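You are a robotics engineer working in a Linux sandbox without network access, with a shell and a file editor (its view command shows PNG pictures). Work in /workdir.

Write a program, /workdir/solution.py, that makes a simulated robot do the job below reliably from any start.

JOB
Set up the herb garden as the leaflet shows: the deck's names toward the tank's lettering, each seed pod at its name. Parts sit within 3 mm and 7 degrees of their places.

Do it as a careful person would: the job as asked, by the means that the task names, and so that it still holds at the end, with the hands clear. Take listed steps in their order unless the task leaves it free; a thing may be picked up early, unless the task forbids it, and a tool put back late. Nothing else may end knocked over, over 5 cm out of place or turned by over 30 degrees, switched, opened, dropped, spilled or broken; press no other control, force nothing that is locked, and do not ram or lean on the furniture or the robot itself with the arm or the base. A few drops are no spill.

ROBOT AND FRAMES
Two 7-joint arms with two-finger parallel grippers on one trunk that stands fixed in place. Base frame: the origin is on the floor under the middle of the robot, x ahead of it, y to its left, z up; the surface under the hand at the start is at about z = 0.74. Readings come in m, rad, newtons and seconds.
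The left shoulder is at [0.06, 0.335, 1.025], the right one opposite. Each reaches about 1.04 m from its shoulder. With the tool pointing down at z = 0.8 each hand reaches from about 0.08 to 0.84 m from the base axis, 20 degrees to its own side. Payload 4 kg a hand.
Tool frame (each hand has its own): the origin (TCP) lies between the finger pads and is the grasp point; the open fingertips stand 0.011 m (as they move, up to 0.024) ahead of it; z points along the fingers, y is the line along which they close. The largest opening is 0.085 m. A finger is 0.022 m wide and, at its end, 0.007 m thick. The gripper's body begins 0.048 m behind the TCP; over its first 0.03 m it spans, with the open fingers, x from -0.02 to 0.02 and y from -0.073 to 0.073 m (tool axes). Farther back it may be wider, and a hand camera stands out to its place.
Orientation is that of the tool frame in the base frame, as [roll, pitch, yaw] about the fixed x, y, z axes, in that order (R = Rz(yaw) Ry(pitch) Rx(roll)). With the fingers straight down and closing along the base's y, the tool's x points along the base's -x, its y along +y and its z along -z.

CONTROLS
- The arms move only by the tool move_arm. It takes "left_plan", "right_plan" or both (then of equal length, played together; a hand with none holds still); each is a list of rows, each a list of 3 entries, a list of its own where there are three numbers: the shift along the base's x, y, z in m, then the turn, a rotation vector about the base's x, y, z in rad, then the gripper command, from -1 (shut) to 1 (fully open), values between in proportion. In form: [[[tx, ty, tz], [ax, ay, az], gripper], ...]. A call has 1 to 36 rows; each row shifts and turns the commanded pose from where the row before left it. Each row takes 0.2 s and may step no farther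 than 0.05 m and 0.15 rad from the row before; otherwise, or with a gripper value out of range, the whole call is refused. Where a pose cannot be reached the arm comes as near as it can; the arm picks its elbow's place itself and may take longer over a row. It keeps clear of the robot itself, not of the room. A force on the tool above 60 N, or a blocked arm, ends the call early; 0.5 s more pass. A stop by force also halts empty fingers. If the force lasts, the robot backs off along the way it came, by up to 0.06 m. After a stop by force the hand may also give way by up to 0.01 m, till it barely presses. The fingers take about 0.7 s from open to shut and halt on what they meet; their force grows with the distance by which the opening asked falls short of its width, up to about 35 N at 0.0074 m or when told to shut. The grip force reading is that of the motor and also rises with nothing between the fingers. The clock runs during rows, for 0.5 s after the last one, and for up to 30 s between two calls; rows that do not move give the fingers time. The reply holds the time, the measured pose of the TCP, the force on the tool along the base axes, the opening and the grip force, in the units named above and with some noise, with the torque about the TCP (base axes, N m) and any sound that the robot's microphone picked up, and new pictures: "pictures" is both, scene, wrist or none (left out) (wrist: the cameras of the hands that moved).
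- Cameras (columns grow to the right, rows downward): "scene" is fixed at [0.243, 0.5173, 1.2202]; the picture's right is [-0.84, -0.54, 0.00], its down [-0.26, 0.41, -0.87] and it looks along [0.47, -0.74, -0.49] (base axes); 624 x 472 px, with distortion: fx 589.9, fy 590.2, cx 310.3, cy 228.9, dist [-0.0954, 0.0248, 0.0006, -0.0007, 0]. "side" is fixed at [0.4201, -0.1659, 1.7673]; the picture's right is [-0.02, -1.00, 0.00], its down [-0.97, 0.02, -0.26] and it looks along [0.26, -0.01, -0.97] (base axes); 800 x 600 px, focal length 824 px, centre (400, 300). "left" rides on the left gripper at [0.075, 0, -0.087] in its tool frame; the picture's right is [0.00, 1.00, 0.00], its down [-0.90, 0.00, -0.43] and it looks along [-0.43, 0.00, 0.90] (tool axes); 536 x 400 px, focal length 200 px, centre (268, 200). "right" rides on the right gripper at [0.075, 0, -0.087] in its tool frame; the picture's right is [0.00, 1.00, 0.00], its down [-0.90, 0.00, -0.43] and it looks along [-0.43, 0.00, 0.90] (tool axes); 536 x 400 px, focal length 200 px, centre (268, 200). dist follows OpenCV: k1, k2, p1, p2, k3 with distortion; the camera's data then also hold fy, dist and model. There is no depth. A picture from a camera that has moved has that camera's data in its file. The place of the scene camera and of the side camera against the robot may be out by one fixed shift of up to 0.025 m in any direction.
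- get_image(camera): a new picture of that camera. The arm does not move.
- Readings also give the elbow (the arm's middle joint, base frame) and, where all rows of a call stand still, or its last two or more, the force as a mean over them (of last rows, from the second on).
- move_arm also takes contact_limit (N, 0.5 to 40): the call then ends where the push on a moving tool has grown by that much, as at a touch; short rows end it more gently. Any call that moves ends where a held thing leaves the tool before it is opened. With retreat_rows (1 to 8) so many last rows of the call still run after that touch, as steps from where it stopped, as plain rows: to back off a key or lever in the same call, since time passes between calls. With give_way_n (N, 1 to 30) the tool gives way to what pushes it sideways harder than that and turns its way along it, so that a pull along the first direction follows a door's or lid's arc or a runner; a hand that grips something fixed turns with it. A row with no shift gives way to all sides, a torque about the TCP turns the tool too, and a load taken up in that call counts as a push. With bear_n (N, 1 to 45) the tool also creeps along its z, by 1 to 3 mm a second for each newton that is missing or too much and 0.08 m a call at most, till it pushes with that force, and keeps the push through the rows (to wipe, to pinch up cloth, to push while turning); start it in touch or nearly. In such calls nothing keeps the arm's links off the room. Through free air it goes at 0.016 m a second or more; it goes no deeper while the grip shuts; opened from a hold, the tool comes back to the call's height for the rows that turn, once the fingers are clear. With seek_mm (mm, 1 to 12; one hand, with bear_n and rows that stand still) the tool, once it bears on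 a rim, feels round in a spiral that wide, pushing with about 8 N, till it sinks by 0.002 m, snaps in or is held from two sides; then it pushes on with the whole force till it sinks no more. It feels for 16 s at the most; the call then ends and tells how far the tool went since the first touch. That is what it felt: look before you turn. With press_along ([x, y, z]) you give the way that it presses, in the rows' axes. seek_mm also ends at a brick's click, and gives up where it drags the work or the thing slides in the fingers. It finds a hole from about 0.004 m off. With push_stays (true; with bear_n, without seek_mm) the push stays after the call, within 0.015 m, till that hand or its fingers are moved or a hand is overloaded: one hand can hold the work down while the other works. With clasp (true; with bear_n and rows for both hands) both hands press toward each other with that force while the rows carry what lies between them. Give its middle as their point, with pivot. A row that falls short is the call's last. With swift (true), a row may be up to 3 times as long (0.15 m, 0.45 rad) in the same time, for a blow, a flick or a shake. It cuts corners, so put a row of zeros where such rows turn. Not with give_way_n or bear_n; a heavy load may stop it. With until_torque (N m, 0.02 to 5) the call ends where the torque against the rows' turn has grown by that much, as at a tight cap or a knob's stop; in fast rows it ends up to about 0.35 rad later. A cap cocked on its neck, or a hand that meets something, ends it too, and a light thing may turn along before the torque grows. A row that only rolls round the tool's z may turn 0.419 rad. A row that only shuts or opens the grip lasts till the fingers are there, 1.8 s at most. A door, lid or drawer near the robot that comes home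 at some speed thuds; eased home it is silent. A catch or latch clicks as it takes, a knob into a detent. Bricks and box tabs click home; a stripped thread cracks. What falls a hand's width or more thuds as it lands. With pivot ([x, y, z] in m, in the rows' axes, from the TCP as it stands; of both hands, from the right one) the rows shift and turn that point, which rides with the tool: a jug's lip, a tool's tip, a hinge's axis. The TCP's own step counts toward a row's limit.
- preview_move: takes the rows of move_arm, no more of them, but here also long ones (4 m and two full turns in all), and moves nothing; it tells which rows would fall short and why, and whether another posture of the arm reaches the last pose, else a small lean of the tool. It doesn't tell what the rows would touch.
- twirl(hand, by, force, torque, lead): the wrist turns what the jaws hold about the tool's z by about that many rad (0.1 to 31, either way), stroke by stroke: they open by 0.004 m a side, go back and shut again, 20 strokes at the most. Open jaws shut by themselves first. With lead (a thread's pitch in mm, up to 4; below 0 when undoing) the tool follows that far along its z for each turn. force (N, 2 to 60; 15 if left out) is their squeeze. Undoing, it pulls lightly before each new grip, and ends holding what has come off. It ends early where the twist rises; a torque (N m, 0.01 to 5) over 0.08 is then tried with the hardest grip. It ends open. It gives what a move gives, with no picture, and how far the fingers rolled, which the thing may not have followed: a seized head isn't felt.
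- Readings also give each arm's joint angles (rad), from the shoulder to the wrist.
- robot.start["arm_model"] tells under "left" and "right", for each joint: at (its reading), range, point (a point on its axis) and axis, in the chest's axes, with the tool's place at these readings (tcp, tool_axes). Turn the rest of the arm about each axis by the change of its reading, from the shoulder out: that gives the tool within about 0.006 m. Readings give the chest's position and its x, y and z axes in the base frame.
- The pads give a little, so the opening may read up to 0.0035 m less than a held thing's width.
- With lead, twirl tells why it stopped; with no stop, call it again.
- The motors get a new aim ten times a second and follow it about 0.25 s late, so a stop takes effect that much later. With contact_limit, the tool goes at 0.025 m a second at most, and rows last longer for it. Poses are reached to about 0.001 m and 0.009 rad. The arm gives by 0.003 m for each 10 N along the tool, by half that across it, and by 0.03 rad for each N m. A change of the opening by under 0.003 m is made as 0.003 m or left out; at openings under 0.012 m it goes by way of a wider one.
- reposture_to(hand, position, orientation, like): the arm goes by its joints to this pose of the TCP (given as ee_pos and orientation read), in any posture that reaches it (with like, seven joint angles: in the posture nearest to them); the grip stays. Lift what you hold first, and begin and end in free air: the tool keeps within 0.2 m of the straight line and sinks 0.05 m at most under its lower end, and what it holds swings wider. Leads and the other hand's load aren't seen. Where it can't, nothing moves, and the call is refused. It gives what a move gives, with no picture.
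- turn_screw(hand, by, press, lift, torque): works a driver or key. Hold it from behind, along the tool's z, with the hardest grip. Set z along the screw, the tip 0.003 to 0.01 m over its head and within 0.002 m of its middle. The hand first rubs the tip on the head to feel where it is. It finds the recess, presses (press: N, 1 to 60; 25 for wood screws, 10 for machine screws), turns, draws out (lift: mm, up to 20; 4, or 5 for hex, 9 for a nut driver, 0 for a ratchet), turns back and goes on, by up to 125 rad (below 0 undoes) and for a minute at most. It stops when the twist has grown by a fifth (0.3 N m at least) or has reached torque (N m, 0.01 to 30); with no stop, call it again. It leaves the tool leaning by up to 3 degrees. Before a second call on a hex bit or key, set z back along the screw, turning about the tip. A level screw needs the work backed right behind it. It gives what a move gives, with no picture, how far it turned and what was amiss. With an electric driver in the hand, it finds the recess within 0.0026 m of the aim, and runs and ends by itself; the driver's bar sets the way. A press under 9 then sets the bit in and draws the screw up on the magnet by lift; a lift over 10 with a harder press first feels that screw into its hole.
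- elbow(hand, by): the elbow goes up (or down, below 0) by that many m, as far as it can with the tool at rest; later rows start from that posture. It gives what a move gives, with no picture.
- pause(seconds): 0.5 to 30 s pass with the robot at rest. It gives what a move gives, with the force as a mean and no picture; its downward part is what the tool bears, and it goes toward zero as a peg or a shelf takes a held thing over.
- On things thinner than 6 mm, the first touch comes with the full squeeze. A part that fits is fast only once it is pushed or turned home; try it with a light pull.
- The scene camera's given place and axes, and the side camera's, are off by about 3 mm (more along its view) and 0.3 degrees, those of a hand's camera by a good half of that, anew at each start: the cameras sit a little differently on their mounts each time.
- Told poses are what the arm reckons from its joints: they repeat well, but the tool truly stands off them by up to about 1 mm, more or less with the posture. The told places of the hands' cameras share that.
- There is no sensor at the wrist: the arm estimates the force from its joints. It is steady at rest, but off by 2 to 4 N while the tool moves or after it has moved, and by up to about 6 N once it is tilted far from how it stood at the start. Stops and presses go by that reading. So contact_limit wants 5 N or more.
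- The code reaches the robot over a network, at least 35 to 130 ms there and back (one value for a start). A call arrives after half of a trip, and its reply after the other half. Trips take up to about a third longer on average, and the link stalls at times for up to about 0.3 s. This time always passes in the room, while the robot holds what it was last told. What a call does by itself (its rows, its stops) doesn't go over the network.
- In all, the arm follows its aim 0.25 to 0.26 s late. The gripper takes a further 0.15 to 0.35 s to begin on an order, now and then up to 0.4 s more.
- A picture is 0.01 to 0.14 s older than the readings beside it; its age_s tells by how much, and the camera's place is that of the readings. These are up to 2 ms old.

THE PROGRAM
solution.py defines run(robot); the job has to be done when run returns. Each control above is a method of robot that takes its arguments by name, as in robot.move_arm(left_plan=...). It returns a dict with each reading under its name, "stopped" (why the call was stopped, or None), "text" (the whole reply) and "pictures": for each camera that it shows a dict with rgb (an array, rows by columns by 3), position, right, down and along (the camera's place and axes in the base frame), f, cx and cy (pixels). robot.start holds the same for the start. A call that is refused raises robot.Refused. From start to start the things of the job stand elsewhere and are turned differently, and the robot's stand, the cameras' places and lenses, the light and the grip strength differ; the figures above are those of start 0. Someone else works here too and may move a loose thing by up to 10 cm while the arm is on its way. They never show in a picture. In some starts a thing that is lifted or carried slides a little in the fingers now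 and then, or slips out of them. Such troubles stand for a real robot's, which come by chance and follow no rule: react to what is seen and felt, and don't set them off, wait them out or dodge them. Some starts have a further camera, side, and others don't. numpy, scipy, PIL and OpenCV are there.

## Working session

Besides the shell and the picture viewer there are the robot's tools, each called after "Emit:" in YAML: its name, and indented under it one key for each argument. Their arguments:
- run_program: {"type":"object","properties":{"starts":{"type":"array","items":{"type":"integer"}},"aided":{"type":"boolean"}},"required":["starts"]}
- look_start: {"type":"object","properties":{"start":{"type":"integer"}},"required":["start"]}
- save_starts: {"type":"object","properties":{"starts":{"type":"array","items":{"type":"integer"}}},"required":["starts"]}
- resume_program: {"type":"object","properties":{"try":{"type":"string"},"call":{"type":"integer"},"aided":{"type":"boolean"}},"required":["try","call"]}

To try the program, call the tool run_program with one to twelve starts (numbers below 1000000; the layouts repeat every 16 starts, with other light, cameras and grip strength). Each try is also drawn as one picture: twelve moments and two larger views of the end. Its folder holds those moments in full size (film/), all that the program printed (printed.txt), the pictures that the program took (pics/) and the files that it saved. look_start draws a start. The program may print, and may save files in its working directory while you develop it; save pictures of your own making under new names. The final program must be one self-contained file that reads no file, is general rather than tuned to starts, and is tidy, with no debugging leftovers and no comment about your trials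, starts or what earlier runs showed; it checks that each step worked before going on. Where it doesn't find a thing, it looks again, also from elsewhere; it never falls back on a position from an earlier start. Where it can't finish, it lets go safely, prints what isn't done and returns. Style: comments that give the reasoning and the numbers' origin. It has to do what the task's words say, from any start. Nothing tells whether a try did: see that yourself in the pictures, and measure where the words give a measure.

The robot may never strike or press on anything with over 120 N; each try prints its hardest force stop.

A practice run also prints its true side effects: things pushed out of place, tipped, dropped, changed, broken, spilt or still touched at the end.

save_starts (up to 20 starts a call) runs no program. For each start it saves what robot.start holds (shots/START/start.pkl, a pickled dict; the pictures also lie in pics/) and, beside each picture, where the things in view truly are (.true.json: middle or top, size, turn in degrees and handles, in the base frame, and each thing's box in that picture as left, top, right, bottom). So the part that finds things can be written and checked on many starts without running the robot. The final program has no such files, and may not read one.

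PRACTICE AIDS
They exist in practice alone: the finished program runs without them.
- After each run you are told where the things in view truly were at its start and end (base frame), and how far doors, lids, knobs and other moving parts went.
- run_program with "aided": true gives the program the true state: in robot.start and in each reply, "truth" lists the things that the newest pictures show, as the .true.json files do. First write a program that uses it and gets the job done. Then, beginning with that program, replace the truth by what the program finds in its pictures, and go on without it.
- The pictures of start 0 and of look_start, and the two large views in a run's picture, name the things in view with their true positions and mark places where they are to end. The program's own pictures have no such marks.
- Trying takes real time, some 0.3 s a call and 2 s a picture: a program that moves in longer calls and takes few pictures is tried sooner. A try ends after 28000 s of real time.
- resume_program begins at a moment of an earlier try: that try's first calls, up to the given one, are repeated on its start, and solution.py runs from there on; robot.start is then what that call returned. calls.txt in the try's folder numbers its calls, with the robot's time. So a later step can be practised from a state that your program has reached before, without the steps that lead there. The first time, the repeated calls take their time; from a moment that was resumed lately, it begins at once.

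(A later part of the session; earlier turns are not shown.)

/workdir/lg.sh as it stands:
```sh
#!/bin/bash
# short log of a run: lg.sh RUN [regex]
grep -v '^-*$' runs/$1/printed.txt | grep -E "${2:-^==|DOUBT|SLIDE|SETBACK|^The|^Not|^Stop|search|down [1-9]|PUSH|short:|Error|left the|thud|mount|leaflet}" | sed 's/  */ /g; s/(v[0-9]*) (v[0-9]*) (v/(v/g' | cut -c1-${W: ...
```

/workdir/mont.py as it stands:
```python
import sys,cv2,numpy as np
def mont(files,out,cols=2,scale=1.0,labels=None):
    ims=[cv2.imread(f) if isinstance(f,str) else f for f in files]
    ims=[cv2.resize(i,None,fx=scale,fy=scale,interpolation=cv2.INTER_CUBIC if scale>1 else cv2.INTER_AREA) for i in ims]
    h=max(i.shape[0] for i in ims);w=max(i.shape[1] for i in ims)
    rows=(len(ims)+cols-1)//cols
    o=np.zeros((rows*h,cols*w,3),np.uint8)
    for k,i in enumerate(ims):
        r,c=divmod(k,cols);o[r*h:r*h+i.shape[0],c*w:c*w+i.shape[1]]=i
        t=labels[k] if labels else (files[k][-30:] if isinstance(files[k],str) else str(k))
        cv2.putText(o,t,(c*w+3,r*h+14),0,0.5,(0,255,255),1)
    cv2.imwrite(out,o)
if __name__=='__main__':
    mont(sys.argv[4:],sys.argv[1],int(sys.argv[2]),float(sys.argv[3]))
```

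Emit:
run_program:
  starts: [0,1,3,6]
  aided: true

```text
start 0: the program ran to its end; ended at 749 s after 477 calls; force stops 0; side effects: none; picture: runs/015_start0/film.png
truly, at the start (base frame, m): garden tank middle [0.684, -0.155, 0.77], turned -85.0 degrees; water pump middle [0.481, 0.062, 0.763], turned -77.0 degrees; planting deck middle [0.499, -0.147, 0.754], turned -89.0 degrees; grow basket middle [0.68, 0.055, 0.759], turned -83.0 degrees; basil pod middle [0.495, -0.423, 0.764], turned -103.0 degrees; grow dome middle [0.612, -0.353, 0.758], turned -82.0 degrees; grow basket middle [0.681, 0.135, 0.759], turned -99.0 degrees; dill pod middle [0.557, -0.324, 0.764], turned -77.0 degrees; grow dome middle [0.631, -0.43, 0.758], turned -94.0 degrees; grow basket middle [0.75, 0.058, 0.759], turned -72.0 degrees; chive pod middle [0.471, -0.355, 0.764], turned -91.0 degrees; grow dome middle [0.699, -0.35, 0.758], turned -92.0 degrees; grow basket middle [0.76, 0.138, 0.759], turned -110.0 degrees; thyme pod middle [0.549, -0.423, 0.764], turned -100.0 degrees; grow dome middle [0.815, -0.422, 0.758], turned -57.0 degrees; lamp post middle [0.594, 0.099, 0.747], turned 9.0 degrees
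truly, at the end (base frame, m): garden tank middle [0.684, -0.155, 0.77], turned -85.0 degrees; water pump middle [0.671, -0.156, 0.767], turned 95.0 degrees; planting deck middle [0.671, -0.156, 0.807], turned -85.0 degrees; grow basket middle [0.681, -0.196, 0.795], turned -167.0 degrees; basil pod middle [0.668, -0.058, 0.804], turned -67.0 degrees; grow dome middle [0.612, -0.353, 0.758], turned -82.0 degrees; grow basket middle [0.686, -0.254, 0.795], turned 170.0 degrees; dill pod middle [0.674, -0.117, 0.804], turned -51.0 degrees; grow dome middle [0.631, -0.43, 0.758], turned -94.0 degrees; grow basket middle [0.674, -0.117, 0.795], turned -98.0 degrees; chive pod middle [0.682, -0.196, 0.804], turned -73.0 degrees; grow dome middle [0.699, -0.35, 0.758], turned -92.0 degrees; grow basket middle [0.668, -0.058, 0.795], turned -136.0 degrees; thyme pod middle [0.685, -0.254, 0.804], turned -78.0 degrees; grow dome middle [0.778, -0.433, 0.762], turned 126.0 degrees; lamp post middle [0.594, 0.099, 0.747], turned 9.0 degrees
arm didn't get where it was sent.
Not found: dome
Not in place: dome, dome, dome, dome, post, hood
--------------------------------------------------------------------------------------------------------------------------------------------------------------------------------------------------------------------------------------------------------------------------------------------------------------------------------------------------------------------------------------------------------------------------------------------------------------------------------------------------------------------------------------------------------------------------------------------------------------------------------------------------------------------------------------------------------------------------------------------------------------------------------------------------------------------------------------------------------------------------------------------------------------------------------------------------------------------------------------------------------------------------------------------------------------------------------------------------------------------------------------------------------------------------------------------------------------------------------------------------------------------------------------------------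----------------------------------------------------------------------------------------------------------------------------------------------------------------------------------------------------------------------------------------------------------------------------------------------------------------------------------------------------------------------------------------------------------------------------------------------------------------------------------------------------------------------------------------------------------------------------------------------------------------------------------------------------------------------------------------------------------------------------------------------------------------------------------------------------------------------------------------------------------------------------------------------------------------------------------------------------------------------------------------------------------------------------------------------------------------------------------------------------------------------------------------------------------------------------------------------

start 1: the program ran to its end; ended at 281 s after 130 calls; force stops 0; side effects: none; picture: runs/015_start1/film.png
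truly, at the start (base frame, m): garden tank middle [0.71, -0.172, 0.77], turned -77.0 degrees; water pump middle [0.474, 0.069, 0.763], turned -70.0 degrees; planting deck middle [0.497, -0.164, 0.754], turned -86.0 degrees; grow basket middle [0.654, 0.032, 0.759], turned -73.0 degrees; basil pod middle [0.563, -0.444, 0.764], turned -111.0 degrees; grow dome middle [0.597, -0.363, 0.758], turned -93.0 degrees; grow basket middle [0.672, 0.116, 0.759], turned -77.0 degrees; dill pod middle [0.653, -0.372, 0.764], turned -65.0 degrees; grow dome middle [0.64, -0.435, 0.758], turned -70.0 degrees; grow basket middle [0.811, 0.065, 0.759], turned -118.0 degrees; chive pod middle [0.47, -0.335, 0.764], turned -97.0 degrees; grow dome middle [0.778, -0.364, 0.758], turned -105.0 degrees; grow basket middle [0.718, 0.052, 0.759], turned -112.0 degrees; thyme pod middle [0.542, -0.37, 0.764], turned -87.0 degrees; grow dome middle [0.71, -0.371, 0.758], turned -82.0 degrees; lamp post middle [0.582, 0.087, 0.747], turned 12.0 degrees
truly, at the end (base frame, m): garden tank middle [0.71, -0.172, 0.77], turned -77.0 degrees; water pump middle [0.524, 0.082, 0.761], turned 94.0 degrees; planting deck middle [0.497, -0.164, 0.754], turned -86.0 degrees; grow basket middle [0.654, 0.032, 0.759], turned -73.0 degrees; basil pod middle [0.563, -0.444, 0.764], turned -111.0 degrees; grow dome middle [0.597, -0.363, 0.758], turned -93.0 degrees; grow basket middle [0.672, 0.116, 0.759], turned -77.0 degrees; dill pod middle [0.653, -0.372, 0.764], turned -65.0 degrees; grow dome middle [0.64, -0.435, 0.758], turned -70.0 degrees; grow basket middle [0.811, 0.065, 0.759], turned -118.0 degrees; chive pod middle [0.47, -0.335, 0.764], turned -97.0 degrees; grow dome middle [0.778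, -0.364, 0.758], turned -105.0 degrees; grow basket middle [0.718, 0.052, 0.759], turned -112.0 degrees; thyme pod middle [0.542, -0.37, 0.764], turned -87.0 degrees; grow dome middle [0.71, -0.371, 0.758], turned -82.0 degrees; lamp post middle [0.582, 0.087, 0.747], turned 12.0 degrees
eck, basket, basket, basket, basket, basil, dill, chive, thyme, dome, dome, dome, dome, post, hood
-------------------------------------------------------------------------------------------------------------------------------------------------------------------------------------------------------------------------------------------------------------------------------------------------------------------------------------------------------------------------------------------------------------------------------------------------------------------------------------------------------------------------------------------------------------------------------------------------------------------------------------------------------------------------------------------------------------------------------------------------------------------------------------------------------------------------------------------------------------------------------------------------------------------------------------------------------------------------------------------------------------------------------------------------------------------------------------------------------------------------------------------------------------------------------------------------------------------------------------------------------------------------------------------------------------------------------------------------------------------------------------------------------------------------------------------------------------------------------------------------------------------------------------------------------------------------------------------------------------------------------------------------------------------------------------------------------------------------------------------------------------------------------------------------------------------------------------------------------------------------------------------------------------------------------------------------------------------------------------------------------------------------------------------------------------------------------------------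-----------------------------------------------------------------------------------------------------------------------------------------------------------------------------------------------------------------------------------------------------------------------------------------------------------------------------------------------------------------------------------------------------

start 3: the program ran to its end; ended at 627 s after 375 calls; force stops 0; side effects: none; picture: runs/015_start3/film.png
truly, at the start (base frame, m): garden tank middle [0.722, -0.164, 0.77], turned -93.0 degrees; water pump middle [0.531, 0.071, 0.763], turned -79.0 degrees; planting deck middle [0.562, -0.138, 0.754], turned -85.0 degrees; grow basket middle [0.668, 0.042, 0.759], turned -80.0 degrees; basil pod middle [0.46, -0.431, 0.764], turned -96.0 degrees; grow dome middle [0.626, -0.365, 0.758], turned -78.0 degrees; grow basket middle [0.66, 0.132, 0.759], turned -98.0 degrees; dill pod middle [0.565, -0.341, 0.764], turned -92.0 degrees; grow dome middle [0.616, -0.453, 0.758], turned -74.0 degrees; grow basket middle [0.762, 0.059, 0.759], turned -85.0 degrees; chive pod middle [0.511, -0.343, 0.764], turned -125.0 degrees; grow dome middle [0.77, -0.375, 0.758], turned -83.0 degrees; grow basket middle [0.777, 0.121, 0.759], turned -120.0 degrees; thyme pod middle [0.552, -0.398, 0.764], turned -102.0 degrees; grow dome middle [0.698, -0.399, 0.758], turned -104.0 degrees; lamp post middle [0.594, 0.127, 0.747], turned -11.0 degrees
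truly, at the end (base frame, m): garden tank middle [0.722, -0.164, 0.77], turned -93.0 degrees; water pump middle [0.709, -0.163, 0.767], turned -93.0 degrees; planting deck middle [0.709, -0.163, 0.807], turned -93.0 degrees; grow basket middle [0.716, -0.122, 0.795], turned -70.0 degrees; basil pod middle [0.46, -0.431, 0.764], turned -96.0 degrees; grow dome middle [0.626, -0.365, 0.758], turned -78.0 degrees; grow basket middle [0.72, -0.065, 0.795], turned -115.0 degrees; dill pod middle [0.565, -0.341, 0.764], turned -92.0 degrees; grow dome middle [0.616, -0.453, 0.758], turned -74.0 degrees; grow basket middle [0.774, 0.026, 0.756], turned -110.0 degrees; chive pod middle [0.511, -0.343, 0.764], turned -125.0 degrees; grow dome middle [0.77, -0.375, 0.758], turned -83.0 degrees; grow basket middle [0.712, -0.202, 0.795], turned -34.0 degrees; thyme pod middle [0.552, -0.398, 0.764], turned -102.0 degrees; grow dome middle [0.698, -0.399, 0.758], turned -104.0 degrees; lamp post middle [0.6, 0.126, 0.747], turned -7.0 degrees
 to its place.
Not in place: basket, basil, dill, chive, thyme, dome, dome, dome, dome, post, hood
-------------------------------------------------------------------------------------------------------------------------------------------------------------------------------------------------------------------------------------------------------------------------------------------------------------------------------------------------------------------------------------------------------------------------------------------------------------------------------------------------------------------------------------------------------------------------------------------------------------------------------------------------------------------------------------------------------------------------------------------------------------------------------------------------------------------------------------------------------------------------------------------------------------------------------------------------------------------------------------------------------------------------------------------------------------------------------------------------------------------------------------------------------------------------------------------------------------------------------------------------------------------------------------------------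-----------------------------------------------------------------------------------------------------------------------------------------------------------------------------------------------------------------------------------------------------------------------------------------------------------------------------------------------------------------------------------------------------------------------------------------------------------------------------------------------------------------------------------------------------------------------------------------------------------------------------------------------------------------------------------------------------------------------------------------------------------------------------------------------------------------------------------------------------------------------------------------------------------------------------------------------------------------------------------------------------------------------------------------------------------------------------------------------------------------------------------------------------------------------------------------------

start 6: the program ran to its end; ended at 1103 s after 743 calls; force stops 0; side effects: none; picture: runs/015_start6/film.png
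truly, at the start (base frame, m): garden tank middle [0.72, -0.154, 0.77], turned -121.0 degrees; water pump middle [0.462, 0.066, 0.763], turned -111.0 degrees; planting deck middle [0.498, -0.145, 0.754], turned -90.0 degrees; grow basket middle [0.634, 0.035, 0.759], turned -89.0 degrees; basil pod middle [0.551, -0.467, 0.764], turned -97.0 degrees; grow dome middle [0.614, -0.36, 0.758], turned -109.0 degrees; grow basket middle [0.652, 0.094, 0.759], turned -77.0 degrees; dill pod middle [0.555, -0.347, 0.764], turned -89.0 degrees; grow dome middle [0.639, -0.464, 0.758], turned -96.0 degrees; grow basket middle [0.78, 0.036, 0.759], turned -66.0 degrees; chive pod middle [0.46, -0.375, 0.764], turned -110.0 degrees; grow dome middle [0.698, -0.363, 0.758], turned -90.0 degrees; grow basket middle [0.721, 0.113, 0.759], turned -108.0 degrees; thyme pod middle [0.552, -0.392, 0.764], turned -105.0 degrees; grow dome middle [0.779, -0.424, 0.758], turned -102.0 degrees; lamp post middle [0.562, 0.144, 0.747], turned 9.0 degrees
truly, at the end (base frame, m): garden tank middle [0.72, -0.154, 0.77], turned -121.0 degrees; water pump middle [0.708, -0.148, 0.767], turned -121.0 degrees; planting deck middle [0.709, -0.148, 0.807], turned -121.0 degrees; grow basket middle [0.663, -0.235, 0.795], turned -114.0 degrees; basil pod middle [0.763, -0.068, 0.804], turned -67.0 degrees; grow dome middle [0.663, -0.234, 0.822], turned -95.0 degrees; grow basket middle [0.693, -0.185, 0.795], turned -171.0 degrees; dill pod middle [0.735, -0.118, 0.804], turned -133.0 degrees; grow dome middle [0.694, -0.185, 0.822], turned -98.0 degrees; grow basket middle [0.763, -0.067, 0.795], turned -52.0 degrees; chive pod middle [0.693, -0.185, 0.804], turned -117.0 degrees; grow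 dome middle [0.736, -0.117, 0.822], turned -61.0 degrees; grow basket middle [0.735, -0.118, 0.795], turned 29.0 degrees; thyme pod middle [0.662, -0.235, 0.804], turned -103.0 degrees; grow dome middle [0.763, -0.068, 0.822], turned -72.0 degrees; lamp post middle [0.767, -0.182, 0.845], turned 59.0 degrees
 (v154) search hood m0.94 n499 seated [766.1 -182.7 902.2 | 3.4 -0.2 -120.7]
The garden is set up.
----------------------------------------------------------------------------------------------------------------------------------------------------------------------------------------------------------------------------------------------------------------------------------------------------------------------------------------------------------------------------------------------------------------------------------------------------------------------------------------------------------------------------------------------------------------------------------------------------------------------------------------------------------------------------------------------------------------------------------------------------------------------------------------------------------------------------------------------------------------------------------------------------------------------------------------------------------------------------------------------------------------------------------------------------------------------------------------------------------------------------------------------------------------------------------------------------------------------------------------------------------------------------------------------------------------------------------------------------------------------------------------------------------------------------------------------------------------------------------------------------------------------------------------------------------------------------------------------------------------------------------------------------------------------------------------------------------------------------------------------------------------------------------------------------------------------------------------------------------------------------------------------------------------------------------------------------------------------------------------------------------------------------------------------------------------------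--------------------------------------------------------------------------------------------------------------------------------------------------------------------------------------------------------------------------------------------------------------------------------------------------------------------------------------------------------------------------------------------------------------------------
```

```bash
cd /workdir && for s in 0 1 3 6; do echo "#### $s"; W=190 ./lg.sh 015_start$s 'DROP|DOUBT|^The|^Not|^Stop|DETOUR|short:|Error|left the|thud|search|options 0|would' | head -40; done
```

```text
#### 0
 search tank m0.96 n233 <[-0.6 0.9 0. ] yaw -84.9/-85 tilt 0.0/0 z 0.74>
 search pump m0.88 n75 <[-0.8 0.3 -0.5] yaw 102.9/-77 tilt 0.0/0 z 0.74>
 search basket m0.90 n72 <[-0.3 1.3 0.1] yaw 0.0/-72 tilt 0.0/0 z 0.74>
 search basket m0.93 n48 <[-0. 0.3 0.1] yaw -0.0/-110 tilt 0.0/0 z 0.74>
 search basket m0.94 n72 <[0.4 1.2 0.1] yaw -0.0/-83 tilt 0.0/0 z 0.74>
 search basket m0.95 n72 <[-0.6 1. 0.1] yaw -0.0/-99 tilt 0.0/0 z 0.74>
 search basil m0.93 n81 <[-0.2 0.5 -0.1] yaw 0.0/-103 tilt 0.0/0 z 0.74>
 search dill m0.90 n80 <[-0.1 0.4 -0.1] yaw 0.0/-77 tilt 0.0/0 z 0.74>
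 search chive m0.94 n81 <[-0.7 1.4 -0.1] yaw 0.0/-91 tilt 0.0/0 z 0.74>
 search thyme m0.94 n80 <[ 0. 0.9 -0.1] yaw -0.0/-100 tilt 0.0/0 z 0.74>
 search dome m1.00 n36 <[-0.9 0.9 0.5] yaw -0.0/-92 tilt 0.0/0 z 0.74>
 search dome m1.00 n34 <[-0.1 1.3 0.5] yaw 0.0/-82 tilt 0.0/0 z 0.74>
 search dome m1.00 n36 <[-0.1 0.5 0.5] yaw -0.0/-94 tilt 0.0/0 z 0.74>
 search dome m0.92 n26 <[-0.9 1. 0.5] yaw 0.0/-57 tilt 0.0/0 z 0.74>
 search post m0.99 n91 <[-0.7 0.6 -0. ] yaw 9.5/9 tilt 90.0/90 z 0.74>
 search hood m0.96 n518 [537.1 -563.9 740.0 | -0.0 -0.0 -179.9]
DROP pump h 25 tilt 30
The pump: dropped by hook.
 (v018) search pump m0.90 n71 <[0.5 0.3 0. ] yaw -72.0/-72 tilt 90.0/90 z 0.74>
DROP deck h 50 tilt 0
The deck: dropped by hook.
 (v029) search deck m0.99 n387 <[-0.1 -0.3 0.5] yaw -88.6/-89 tilt 0.0/0 z 0.74>
The basket: it isn't between the fingers.
 (v050) (v051)left hand would fall short: row 2, 3, 4, 5 (row 2: joint 7 at its end (1 is at the shoulder); short by 0.008 m and 0.227 rad; another posture of the arm reaches the last pose)
 search basket m0.96 n72 <[-0.2 0.7 0.1] yaw 0.0/-100 tilt 0.0/0 z 0.74>
DROP basket h 57 tilt -24
The basket: the right arm didn't get where it was sent.
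 (v054) (v055)left hand would fall short: row 3, 4, 5 (row 3: joint 7 at its end (1 is at the shoulder); short by 0.02 m and 0.559 rad; another posture of the arm reaches the last pose)
 search basket m1.00 n33 <[-1.1 0.6 0.1] yaw 0.0/-105 tilt 0.0/0 z 0.74>
DROP dill h 58 tilt 22
The dill: dropped by hook.
 (v078) search dill m0.89 n72 <[-0.6 0.8 -0.1] yaw -0.0/-70 tilt 0.0/0 z 0.74>
DROP dome h 33 tilt -20
The dome: the right arm didn't get where it was sent.
Stopped: the right arm didn't get where it was sent.
Not found: dome
Not in place: dome, dome, dome, dome, post, hood
#### 1
 search tank m0.93 n223 <[ 0.3 -0.2 -0. ] yaw -77.2/-77 tilt 0.0/0 z 0.74>
 search pump m0.93 n74 <[ 1. -0.6 -0.5] yaw 110.4/-70 tilt 0.0/0 z 0.74>
 search basket m0.94 n63 <[0.5 0.6 0.1] yaw -0.0/-112 tilt 0.0/0 z 0.74>
 search basket m0.98 n72 <[ 0.4 -0.2 0.1] yaw -0.0/-73 tilt 0.0/0 z 0.74>
 search basket m0.97 n72 <[1. 0.4 0.1] yaw 0.0/-77 tilt 0.0/0 z 0.74>
 search basket m0.84 n72 <[1.2 0.2 0.1] yaw 0.0/-118 tilt 0.0/0 z 0.74>
 search basil m0.96 n80 <[ 0.3 -0.1 -0.1] yaw -0.0/-111 tilt 0.0/0 z 0.74>
 search dill m0.89 n80 <[ 0.6 -0.5 -0.1] yaw 0.0/-65 tilt 0.0/0 z 0.74>
 search chive m0.93 n81 <[ 0.9 -0.5 -0.1] yaw 0.0/-97 tilt 0.0/0 z 0.74>
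 search thyme m0.95 n83 <[ 0.8 -0.9 -0.1] yaw -0.0/-87 tilt 0.0/0 z 0.74>
 search dome m0.99 n34 <[ 0.6 -0.1 0.5] yaw 0.0/-82 tilt 0.0/0 z 0.74>
 search dome m1.00 n36 <[ 0. -0. 0.5] yaw -0.0/-70 tilt 0.0/0 z 0.74>
 search dome m0.96 n36 <[ 0.7 -0.3 0.5] yaw -0.0/-105 tilt 0.0/0 z 0.74>
 search dome m1.00 n31 <[ 0.3 -0.5 0.5] yaw -0.0/-93 tilt 0.0/0 z 0.74>
 search post m1.00 n84 <[ 0.4 -0.2 -0. ] yaw 12.2/12 tilt 90.0/90 z 0.74>
 search hood m0.88 n515 [606.6 -604.9 740.0 | 0.0 0.0 -158.5]
DROP pump h 57 tilt 19
The pump: dropped by hook.
 (v018) search pump m0.38 n19 <[ -63.6 -224.1 1.5] yaw 106.8/94 tilt 0.0/141 z 0.731>
 (v021) search pump m0.26 n75 <[ 1.2 -8.5 1.5] yaw 93.4/94 tilt 0.0/141 z 0.731>
 (v024) (v027) (v028) (v029) search pump m0.34 n65 <[ 2.1 -2.6 1.5] yaw 94.3/94 tilt 0.0/141 z 0.731>
 (v032) (v035) (v036) (v037) search pump m0.41 n66 <[ 1. -2.2 9.9] yaw -2.3/94 tilt 90.0/141 z 0.731>
There is no way to take the pump to its place.
Not found: pump
Not in place: pump, deck, basket, basket, basket, basket, basil, dill, chive, thyme, dome, dome, dome, dome, post, hood
#### 3
 search tank m0.94 n220 <[-0.2 0.5 -0. ] yaw -92.6/-93 tilt 0.0/0 z 0.74>
 search pump m0.80 n63 <[-0. -0.7 -0.5] yaw 104.1/-79 tilt 0.0/0 z 0.74>
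 search basket m0.91 n72 <[-0.2 0.7 0.1] yaw -0.0/-85 tilt 0.0/0 z 0.74>
 search basket m0.96 n50 <[-0.5 -0. 0.1] yaw 0.0/-120 tilt 0.0/0 z 0.74>
 search basket m0.94 n72 <[ 0.3 -0.2 0.1] yaw -0.0/-80 tilt 0.0/0 z 0.74>
 search basket m0.97 n72 <[-0.1 0.5 0.1] yaw -0.0/-98 tilt 0.0/0 z 0.74>
 search basil m0.93 n79 <[-0.2 0. -0.1] yaw 0.0/-96 tilt 0.0/0 z 0.74>
 search dill m0.94 n79 <[-0.8 -0.1 -0.1] yaw -0.0/-92 tilt 0.0/0 z 0.74>
 search chive m0.97 n81 <[-1. 0.4 -0.1] yaw 0.0/-125 tilt 0.0/0 z 0.74>
 search thyme m0.97 n69 <[-0.9 -0.3 -0.1] yaw 0.0/-102 tilt 0.0/0 z 0.74>
 search dome m1.00 n36 <[-0.5 -0.6 0.5] yaw -0.0/-74 tilt 0.0/0 z 0.74>
 search dome m1.00 n36 <[-1. -0.2 0.5] yaw -0.0/-104 tilt 0.0/0 z 0.74>
 search dome m1.00 n36 <[-0.7 0.4 0.5] yaw 0.0/-78 tilt 0.0/0 z 0.74>
 search dome m0.78 n36 <[-0.5 -0.2 0.5] yaw 0.0/-83 tilt 0.0/0 z 0.74>
 search post m0.95 n92 <[-0.8 -0.1 -0. ] yaw 169.1/-11 tilt 90.0/90 z 0.74>
 search hood m0.97 n513 [636.5 -621.5 740.0 | 0.0 0.0 163.9]
DROP pump h 27 tilt 29
The pump: dropped by hook.
 (v018) search pump m0.84 n75 <[ 0.2 -0.7 -0.5] yaw 62.3/-118 tilt 0.0/0 z 0.74>
DROP deck h 47 tilt 0
The deck: dropped by hook.
 (v029) search deck m1.00 n387 <[-0.9 0.4 0.5] yaw -85.2/-85 tilt 0.0/0 z 0.74>
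DROP basket h 42 tilt 16
 ! left 246.8 stopped in row 4 (left hand): the held thing left the tool; the commanded pose is now the measured one []
The basket: it left the fingers.
 (v040) search basket m0.81 n69 <[0.3 0.3 1. ] yaw 73.9/-111 tilt 81.0/78 z 0.729>
 options 0
DROP basket h 48 tilt 12
The basket: dropped by hook.
 (v045) search basket m0.26 n72 <[-5.2 1. 3.1] yaw -0.0/-110 tilt 0.0/78 z 0.733>
 (v048) search basket m0.61 n18 <[ 24.1 -224. 1. ] yaw -158.9/-110 tilt 81.0/78 z 0.733>
 (v051) (v054) (v055) (v056) search basket m0.36 n59 <[ 0.6 -3.7 1. ] yaw -128.4/-110 tilt 81.0/78 z 0.733>
 (v059) (v062) (v063) (v064) search basket m0.35 n48 <[-1. 2.1 3.1] yaw -0.0/-110 tilt 0.0/78 z 0.733>
 options 0
 (v073) search basket m0.53 n55 <[ 1.6 0.2 28.1] yaw -0.0/-115 tilt 180.0/0 z 0.776>
 options 0
 options 0
 options 0
== basket DETOUR left cost 6.1 az 344 lean 54 tw 16 st 0.553 -> az 270 lean 54 tw -40 st 0.529 524.6
 (v084) search basket m0.92 n68 <[-0.5 0. 1. ] yaw -0.9/172 tilt 81.0/78 z 0.729>
#### 6
 search tank m0.95 n227 <[-0. -0.5 -0. ] yaw -120.8/-121 tilt 0.0/0 z 0.74>
 search pump m0.89 n74 <[-0. 0.2 -0.5] yaw 69.4/-111 tilt 0.0/0 z 0.74>
 search basket m0.98 n72 <[ 1.1 -0.3 0.1] yaw 0.0/-89 tilt 0.0/0 z 0.74>
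 search basket m0.89 n72 <[ 0.5 -0.3 0.1] yaw 0.0/-66 tilt 0.0/0 z 0.74>
 search basket m0.93 n59 <[0.3 0.1 0.1] yaw 0.0/-108 tilt 0.0/0 z 0.74>
 search basket m0.97 n72 <[ 0.6 -0.5 0.1] yaw -0.0/-77 tilt 0.0/0 z 0.74>
 search basil m0.89 n80 <[-0.6 -1. -0.1] yaw -0.0/-97 tilt 0.0/0 z 0.74>
 search dill m0.86 n77 <[-1.1 -0.6 -0.1] yaw 0.0/-89 tilt 0.0/0 z 0.74>
 search chive m0.94 n75 <[-0.5 -1.6 -0.1] yaw -0.0/-110 tilt 0.0/0 z 0.74>
 search thyme m0.90 n71 <[-0.4 -0.5 -0.1] yaw -0.0/-105 tilt 0.0/0 z 0.74>
 search dome m1.00 n36 <[ 0.2 -0.4 0.5] yaw -0.0/-90 tilt 0.0/0 z 0.74>
 search dome m0.97 n27 <[ 0.3 -0.9 0.5] yaw 0.0/-102 tilt 0.0/0 z 0.74>
 search dome m0.99 n36 <[-0.5 -0.9 0.5] yaw -0.0/-96 tilt 0.0/0 z 0.74>
 search dome m1.00 n32 <[-0.4 -0.8 0.5] yaw -0.0/-109 tilt 0.0/0 z 0.74>
 search post m1.00 n90 <[ 0.2 -0.2 -0. ] yaw 8.9/9 tilt 90.0/90 z 0.74>
 search hood m0.93 n518 [626.7 -616.7 740.0 | 0.0 -0.0 -178.1]
DROP deck h 56 tilt 0
The deck: dropped by hook.
 (v024) search deck m0.99 n390 <[ 0.2 -0.2 0.5] yaw -89.6/-90 tilt 0.0/0 z 0.74>
The basket: it isn't between the fingers.
 (v041) search basket m0.96 n67 <[ 0.3 -0.8 1. ] yaw -131.3/-125 tilt 81.0/79 z 0.728>
DROP basket h 47 tilt -10
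The basket: dropped by hook.
 (v052) search basket m0.84 n68 <[-0.1 -0.3 1. ] yaw -77.5/-73 tilt 81.0/78 z 0.73>
The basket: things aren't where they were.
 (v062) search basket m0.97 n72 <[ 0.8 -0.7 0.1] yaw 0.0/-82 tilt 0.0/0 z 0.74>
DROP dill h 36 tilt -19
The dill: dropped by hook.
 (v079) search dill m0.82 n70 <[-0.2 -0.3 -0.1] yaw 0.0/-105 tilt 0.0/0 z 0.74>
DROP chive h 40 tilt 17
The chive: dropped by hook.
 (v090) search chive m0.97 n64 <[-0.8 -0.6 -0.1] yaw -0.0/-116 tilt 0.0/0 z 0.74>
DROP thyme h 48 tilt 26
The thyme: dropped by hook.
 (v101) search thyme m0.91 n71 <[-0.1 -0.3 -0.1] yaw -0.0/-117 tilt 0.0/0 z 0.74>
DROP dome h 58 tilt -26
The dome: dropped by hook.
 (v124) search dome m1.00 n36 <[-0. -0.3 0.5] yaw 0.0/-112 tilt 0.0/0 z 0.74>
 (v145) search post m0.82 n76 seated <[ 1.8 1.1 -0.8] yaw -118.4/59 tilt 2.2/180 z 0.765>
 (v154) search hood m0.94 n499 seated [766.1 -182.7 902.2 | 3.4 -0.2 -120.7]
```

```bash
cd /workdir && grep -v '^-*$' runs/015_start0/printed.txt | grep -A9 -E "DROP (basket|dome)" | cut -c1-260; echo ....; grep -v '^-*$' runs/015_start6/printed.txt | grep -B7 -A14 -E "isn't between" | cut -c1-220; echo ....;  grep -v '^-*$' runs/015_start6/printed.txt | grep -B6 -A4 -E "things aren't" | cut -c1-220; echo ....; grep -v '^-*$' runs/015_start3/printed.txt | sed -n '/DROP basket h 42/,$p' | grep -v -E "refit|held|gap|down 0" | cut -c1-220 | tail -32
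```

```text
DROP basket h 57 tilt -24
   ! right 410.0 None ['right hand out of reach, approached as far as the arm can: row 5 (row 5: joint 4 at its end (1 is at the shoulder); short by 0.001 m and 0.105 rad)']
The basket: the right arm didn't get where it was sent.
 SETBACK <[ 4.4  5.2 -56.9] yaw 45.0/-100 tilt 0.0/10 z 0.793>
   ! right 411.2 None ['right hand out of reach, approached as far as the arm can: row 2 (row 2: joint 4 at its end (1 is at the shoulder); short by 0.025 m and 0.0 rad)']
  (v054)  (v055)left hand would fall short: row 3, 4, 5 (row 3: joint 7 at its end (1 is at the shoulder); short by 0.02 m and 0.559 rad; another posture of the arm reaches the last pose)
 search basket m1.00 n33  <[-1.1 0.6 0.1] yaw 0.0/-105 tilt 0.0/0 z 0.74>
 options 1312
== basket  right cost 3.4 az 15 lean 12 tw -32 st 0.674 -> az 290 lean 12 tw -98 st 0.641 436.4
  (v056) refit basket m0.98 n72 [-0.7 -0.5 -0. ][-0. 0. -0.] <[-0.4 0.8 0.1] yaw 15.0/-83 tilt 0.0/0 z 0.74>
--
DROP dome h 33 tilt -20
   ! right 741.0 None ['right hand out of reach, approached as far as the arm can: row 4 (row 4: joint 4 at its end (1 is at the shoulder); short by 0.002 m and 0.122 rad)']
The dome: the right arm didn't get where it was sent.
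 SETBACK <[ 5.7  1.7 -32.5] yaw 15.0/-57 tilt 0.0/13 z 0.767>
   ! right 742.4 None ['right hand out of reach, approached as far as the arm can: row 1 (row 1: joint 4 at its end (1 is at the shoulder); short by 0.01 m and 0.0 rad)']
   ! right 745.4 None ['right hand out of reach, approached as far as the arm can: row 2 (row 2: joint 4 at its end (1 is at the shoulder); short by 0.01 m and 0.0 rad)']
Stopped: the right arm didn't get where it was sent.
Not found: dome
Not in place: dome, dome, dome, dome, post, hood
....
 refit deck m0.83 n262 [ 0.2 0.1 -0. ][-0. -0. 0.] <[ 0.2 -0.4 0.5] yaw -120.7/-121 tilt 0.0/0 z 0.793>
 down 0 short 3 [0. 0. 1.6][ 0. -0.5 0.3] <[ 0.3 -0.2 -1.8] yaw -30.6/-51 tilt 0.2/0 z 0.778>
  (v036) refit basket m0.95 n72 [ 0.4 -0.2 0. ][0. 0. 0.] <[ 0.9 -0.5 0.1] yaw -30.6/-52 tilt 0.0/0 z 0.776>
 options 504
== basket  right cost 4.0 az 45 lean 24 tw -4 st 0.674 -> az 44 lean 24 tw 12 st 0.602 239.5
  (v037) refit basket m0.99 n72 [-0.2 0.1 0. ][-0. 0. -0.] <[0.1 0.2 0.1] yaw 45.0/-108 tilt 0.0/0 z 0.74>
  (v038) refit basket m0.05 n72 [-0.1 -0.1 0. ][-0. -0. 0.] <[-32.1 40.1  3.1] yaw 45.0/-124 tilt 0.0/78 z 0.729>
The basket: it isn't between the fingers.
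 SETBACK <[-31.9 40.2  3.1] yaw 45.0/-124 tilt 0.0/78 z 0.729>
  (v039)  (v040)  (v041) search basket m0.96 n67  <[ 0.3 -0.8 1. ] yaw -131.3/-125 tilt 81.0/79 z 0.728>
 options 9
== basket  left cost 8.7 az 319 lean 29 tw -6 st 0.581 -> az 89 lean -52 tw 137 st 0.707 277.6
  (v042) refit basket m0.98 n68 [-0.2 -0.3 -0. ][ 0.  0. -0.9] <[ 0.3 -0.9 1. ] yaw -42.2/-125 tilt 81.0/79 z 0.728>
  (v043) refit basket m0.84 n68 [-0.1 -0.1 -0. ][ 0.  0. -0.1] <[ 0.2 -0.9 1. ] yaw -42.3/-125 tilt 81.0/79 z 0.728>
 gap 0.0355 21.0
  (v044) held basket m0.71 n52 [-1.5 -0.1 3.4][ 0.1 1.3 -0.1] <[ 1.4 -1.1 -3.3] yaw -41.1/-125 tilt 82.4/79 z 0.855> was <[ 1.1 -1.  0.9] yaw -41.2/-125 tilt 81.1/79 z 0.855>
  (v045) held basket m0.00 n0 [0. 0. 0.][-0. 0. -0.] <[ 0.7 1.1 -0.5] yaw 89.5/29 tilt 0.2/2 z 0.849> was <[ 0.7 1.1 -0.5] yaw 89.5/29 tilt 0.2/2 z 0.849>
 refit deck m0.89 n309 [-0.1 -0.1 -0. ][-0. 0. 0.] <[ 0.1 -0.5 0.5] yaw -120.7/-121 tilt 0.0/0 z 0.793>
  (v046) held basket m0.00 n0 [-0. -0. -0.][0. 0. 0.] <[ 0.4 1.5 -0.3] yaw 89.5/29 tilt 0.5/2 z 0.811> was <[ 0.4 1.5 -0.3] yaw 89.5/29 tilt 0.5/2 z 0.811>
 refit deck m0.72 n275 [ 0.1 -0.1 0. ][-0.  0.  0.1] <[ 0.1 -0.6 0.5] yaw -120.7/-121 tilt 0.0/0 z 0.793>
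 down 0 short 3 [0.2 0.5 1.8][0. 0.5 0.1] <[ 0.7 0.8 -2. ] yaw 89.3/29 tilt 0.1/2 z 0.778>
  (v047) refit basket m0.99 n36 [ 0.5 -0.9 0. ][-0. 0. 0.] <[ 0.2 -0.1 0.1] yaw 89.3/29 tilt 0.0/0 z 0.776>
....
 refit deck m0.78 n217 [-0.2 0.1 0. ][-0. 0. 0.] <[-0.4 -0.2 0.5] yaw -120.7/-121 tilt 0.0/0 z 0.793>
 down 0 short 3 [ 0.4 -0.3 2.9][-0.2 0.1 0. ] <[-0.7 0.2 -1.6] yaw -105.7/-172 tilt 0.2/2 z 0.777>
  (v058) refit basket m0.81 n72 [ 0.4 0.1 -0. ][-0. 0. 0.] <[0.7 0.4 0.1] yaw -105.7/-171 tilt 0.0/0 z 0.776>
 options 4092
== basket  right cost 3.0 az 60 lean 6 tw 12 st 0.660 -> az 44 lean 6 tw 20 st 0.597 423.9
  (v059) refit basket m0.98 n72 [-1.8 -4.7 0. ][-0. 0. 0.] <[ 0.3 -1.  0.1] yaw 60.0/-82 tilt 0.0/0 z 0.74>
The basket: things aren't where they were.
 SETBACK <[ 0.3 -1.  0.1] yaw 60.0/-82 tilt 0.0/0 z 0.74>
  (v060)  (v061)  (v062) search basket m0.97 n72  <[ 0.8 -0.7 0.1] yaw 0.0/-82 tilt 0.0/0 z 0.74>
 options 4172
== basket  right cost 2.7 az 90 lean 6 tw 43 st 0.668 -> az 59 lean 6 tw 35 st 0.603 463.0
....
DROP basket h 42 tilt 16
The basket: it left the fingers.
 SETBACK <[-35.  11.1  3.1] yaw -15.0/-111 tilt 0.0/78 z 0.729>
  (v038)  (v039)  (v040) search basket m0.81 n69  <[0.3 0.3 1. ] yaw 73.9/-111 tilt 81.0/78 z 0.729>
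 options 0
 options 1129
== basket  left cost 3.8 az 315 lean 18 tw -9 st 0.668 -> az 312 lean 18 tw -2 st 0.685 258.2
DROP basket h 48 tilt 12
The basket: dropped by hook.
 SETBACK <[-11.7 33.6  3.1] yaw -45.0/-110 tilt 0.0/78 z 0.733>
  (v043)  (v044)  (v045) search basket m0.26 n72  <[-5.2 1.  3.1] yaw -0.0/-110 tilt 0.0/78 z 0.733>
  (v046)  (v047)  (v048) search basket m0.61 n18  <[ 24.1 -224.   1. ] yaw -158.9/-110 tilt 81.0/78 z 0.733>
  (v049)  (v050)  (v051)  (v052)  (v053)  (v054)  (v055)  (v056) search basket m0.36 n59  <[ 0.6 -3.7 1. ] yaw -128.4/-110 tilt 81.0/78 z 0.733>
  (v057)  (v058)  (v059)  (v060)  (v061)  (v062)  (v063)  (v064) search basket m0.35 n48  <[-1.  2.1 3.1] yaw -0.0/-110 tilt 0.0/78 z 0.733>
 options 0
 options 1933
== basket  right cost 3.4 az 60 lean 18 tw 7 st 0.673 -> az 42 lean 18 tw 5 st 0.628 393.9
  (v071)  (v072)  (v073) search basket m0.53 n55  <[ 1.6 0.2 28.1] yaw -0.0/-115 tilt 180.0/0 z 0.776>
 options 0
 options 739
== basket  right cost 3.0 az 60 lean 12 tw 13 st 0.662 -> az 72 lean 12 tw 39 st 0.662 481.6
 options 0
 options 0
 options 1
== basket DETOUR left cost 6.1 az 344 lean 54 tw 16 st 0.553 -> az 270 lean 54 tw -40 st 0.529 524.6
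  (v082)  (v083)  (v084) search basket m0.92 n68  <[-0.5 0.  1. ] yaw -0.9/172 tilt 81.0/78 z 0.729>
 options 0
 options 65
== basket  right cost 6.5 az 89 lean 43 tw 45 st 0.515 -> az 267 lean -38 tw -119 st 0.647 574.3
 options 0
There is no way to take the basket to its place.
Not in place: basket, basil, dill, chive, thyme, dome, dome, dome, dome, post, hood
```

```bash
cd /workdir && cat /tmp/m1.py; cat dev/lib.py | head -60; python /tmp/m1.py 015_start3 3 43 44 45 46 47 48
```

```text
import sys; sys.path.insert(0,'/workdir/dev')
from lib import *
os.chdir('/workdir')
run=sys.argv[1]; ns=[int(a) for a in sys.argv[3:]]
mont([rview(run,n).rgb[:,:,::-1].astype(np.uint8) for n in ns],'v/m.png',int(sys.argv[2]),1.0,[str(n) for n in ns])
import sys,glob,json,os,pickle
sys.path.insert(0,'/workdir/dev'); sys.path.insert(0,'/workdir')
for _f in sorted(glob.glob('/workdir/src/[0-9]*.py')): exec(compile(open(_f).read(),_f,'exec'),globals())
from util import load
from mont import mont
np.set_printoptions(precision=4, suppress=True, linewidth=170)
_CAM=np.array([[0,1,0],[-0.903,0,-0.4296],[-0.4296,0,0.903]])
def tool_of(c):
    A=unit(np.array([c[k] for k in('right','down','along')]))
    R=Rotation.from_matrix(A.T@np.linalg.inv(_CAM.T)).as_matrix()
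    T=np.eye(4);T[:3,:3]=R;T[:3,3]=c['position']-R@np.array([0.0748,0,-0.0877]); return T
def lview(path,gap=0.0852,mount=np.eye(4)):
    c=load(path); v=View(c,gap,mount); v.path=path; return v
def flat(x,y,yaw,z=0.74): return shift(x,y,z)@turn(yaw*DEG*Z)
def desc(T):
    e=Rotation.from_matrix(T[:3,:3]).as_euler('xyz')/DEG
    return f"[{T[0,3]*1000:.1f} {T[1,3]*1000:.1f} {T[2,3]*1000:.1f}] rpy[{e[0]:.1f} {e[1]:.1f} {e[2]:.1f}]"
def draw(view,items,scale=4,pad=14,others=(),full=False,gamma=0.8):
    im=cv2.resize((255*(view.rgb[:,:,::-1]/255)**gamma).astype(np.uint8),None,fx=scale,fy=scale,interpolation=cv2.INTER_CUBIC)
    allp=[]
    for shape,pose in items:
        for g in visible_edges(shape,pose,view,others):
            paint,P,O=g[:3]
            off,n,s=find_edges(view,paint,P,O,2); q=view.project(P); allp.append(q)
            for a,o,k in zip(q,off,s):
                cv2.circle(im,tuple(np.round((a+0.5)*scale-0.5).astype(int)),1,(0,255,0) if k>0.2 and abs(o)<1 else (0,0,255) if k>0.2 else (255,0,255),-1)
    if allp and not full:
        q=np.vstack(allp); lo=np.maximum(q.min(0)-pad,0).astype(int)*scale; hi=(q.max(0)+pad).astype(int)*scale
        im=im[lo[1]:hi[1],lo[0]:hi[0]]
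    return im
def pload(f):
    d=pickle.load(open(f,'rb')); d['rgb']=cv2.imdecode(d['rgb'],1); return d
def pview(f,mount=np.eye(4)):
    d=pload(f); v=View(d,d['gap'],mount); v.d=d; v.path=os.path.basename(f); return v
_G={}
def gains_of(run,hand):
    if (run,hand) not in _G:
        f=f"/workdir/shots/{run.split('start')[1]}/start.pkl"
        _G[run,hand]=View(pickle.load(open(f,'rb'))['pictures'][hand],OPEN).balance()
    return _G[run,hand]
def survey_views(run,n=8):
    V=[rview(run,i) for i in range(n)]; M={}
    import re
    for h,t,e in re.findall(r'mount (\w+) \[(.*?) \| (.*?)\]',open(f'/workdir/runs/{run}/printed.txt').read()):
        M[h]=shift(np.array(t.split(),float)*MM)@turn(np.array(e.split(),float)*DEG)
    for v in V: v.remount(M[v.d['hand']])
    return V
def rview(run,n):
    d=pload(f'/workdir/runs/{run}/v{n:03d}.pkl'); v=View(d,d['gap'],d['mount'],d['gains'] if 'gains' in d else gains_of(run,d['hand'])); v.d=d; v.path=f'v{n:03d}'
    v.parts=[Part(*p[:2]) for p in d['parts']]; return v
def crop(v,c=(268,230),r=(90,80),s=3):
    im=v.rgb[max(0,c[1]-r[1]):c[1]+r[1],max(0,c[0]-r[0]):c[0]+r[0],::-1]
    return cv2.resize((255*(im/255)**0.8).astype(np.uint8),None,fx=s,fy=s,interpolation=cv2.INTER_CUBIC)
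```

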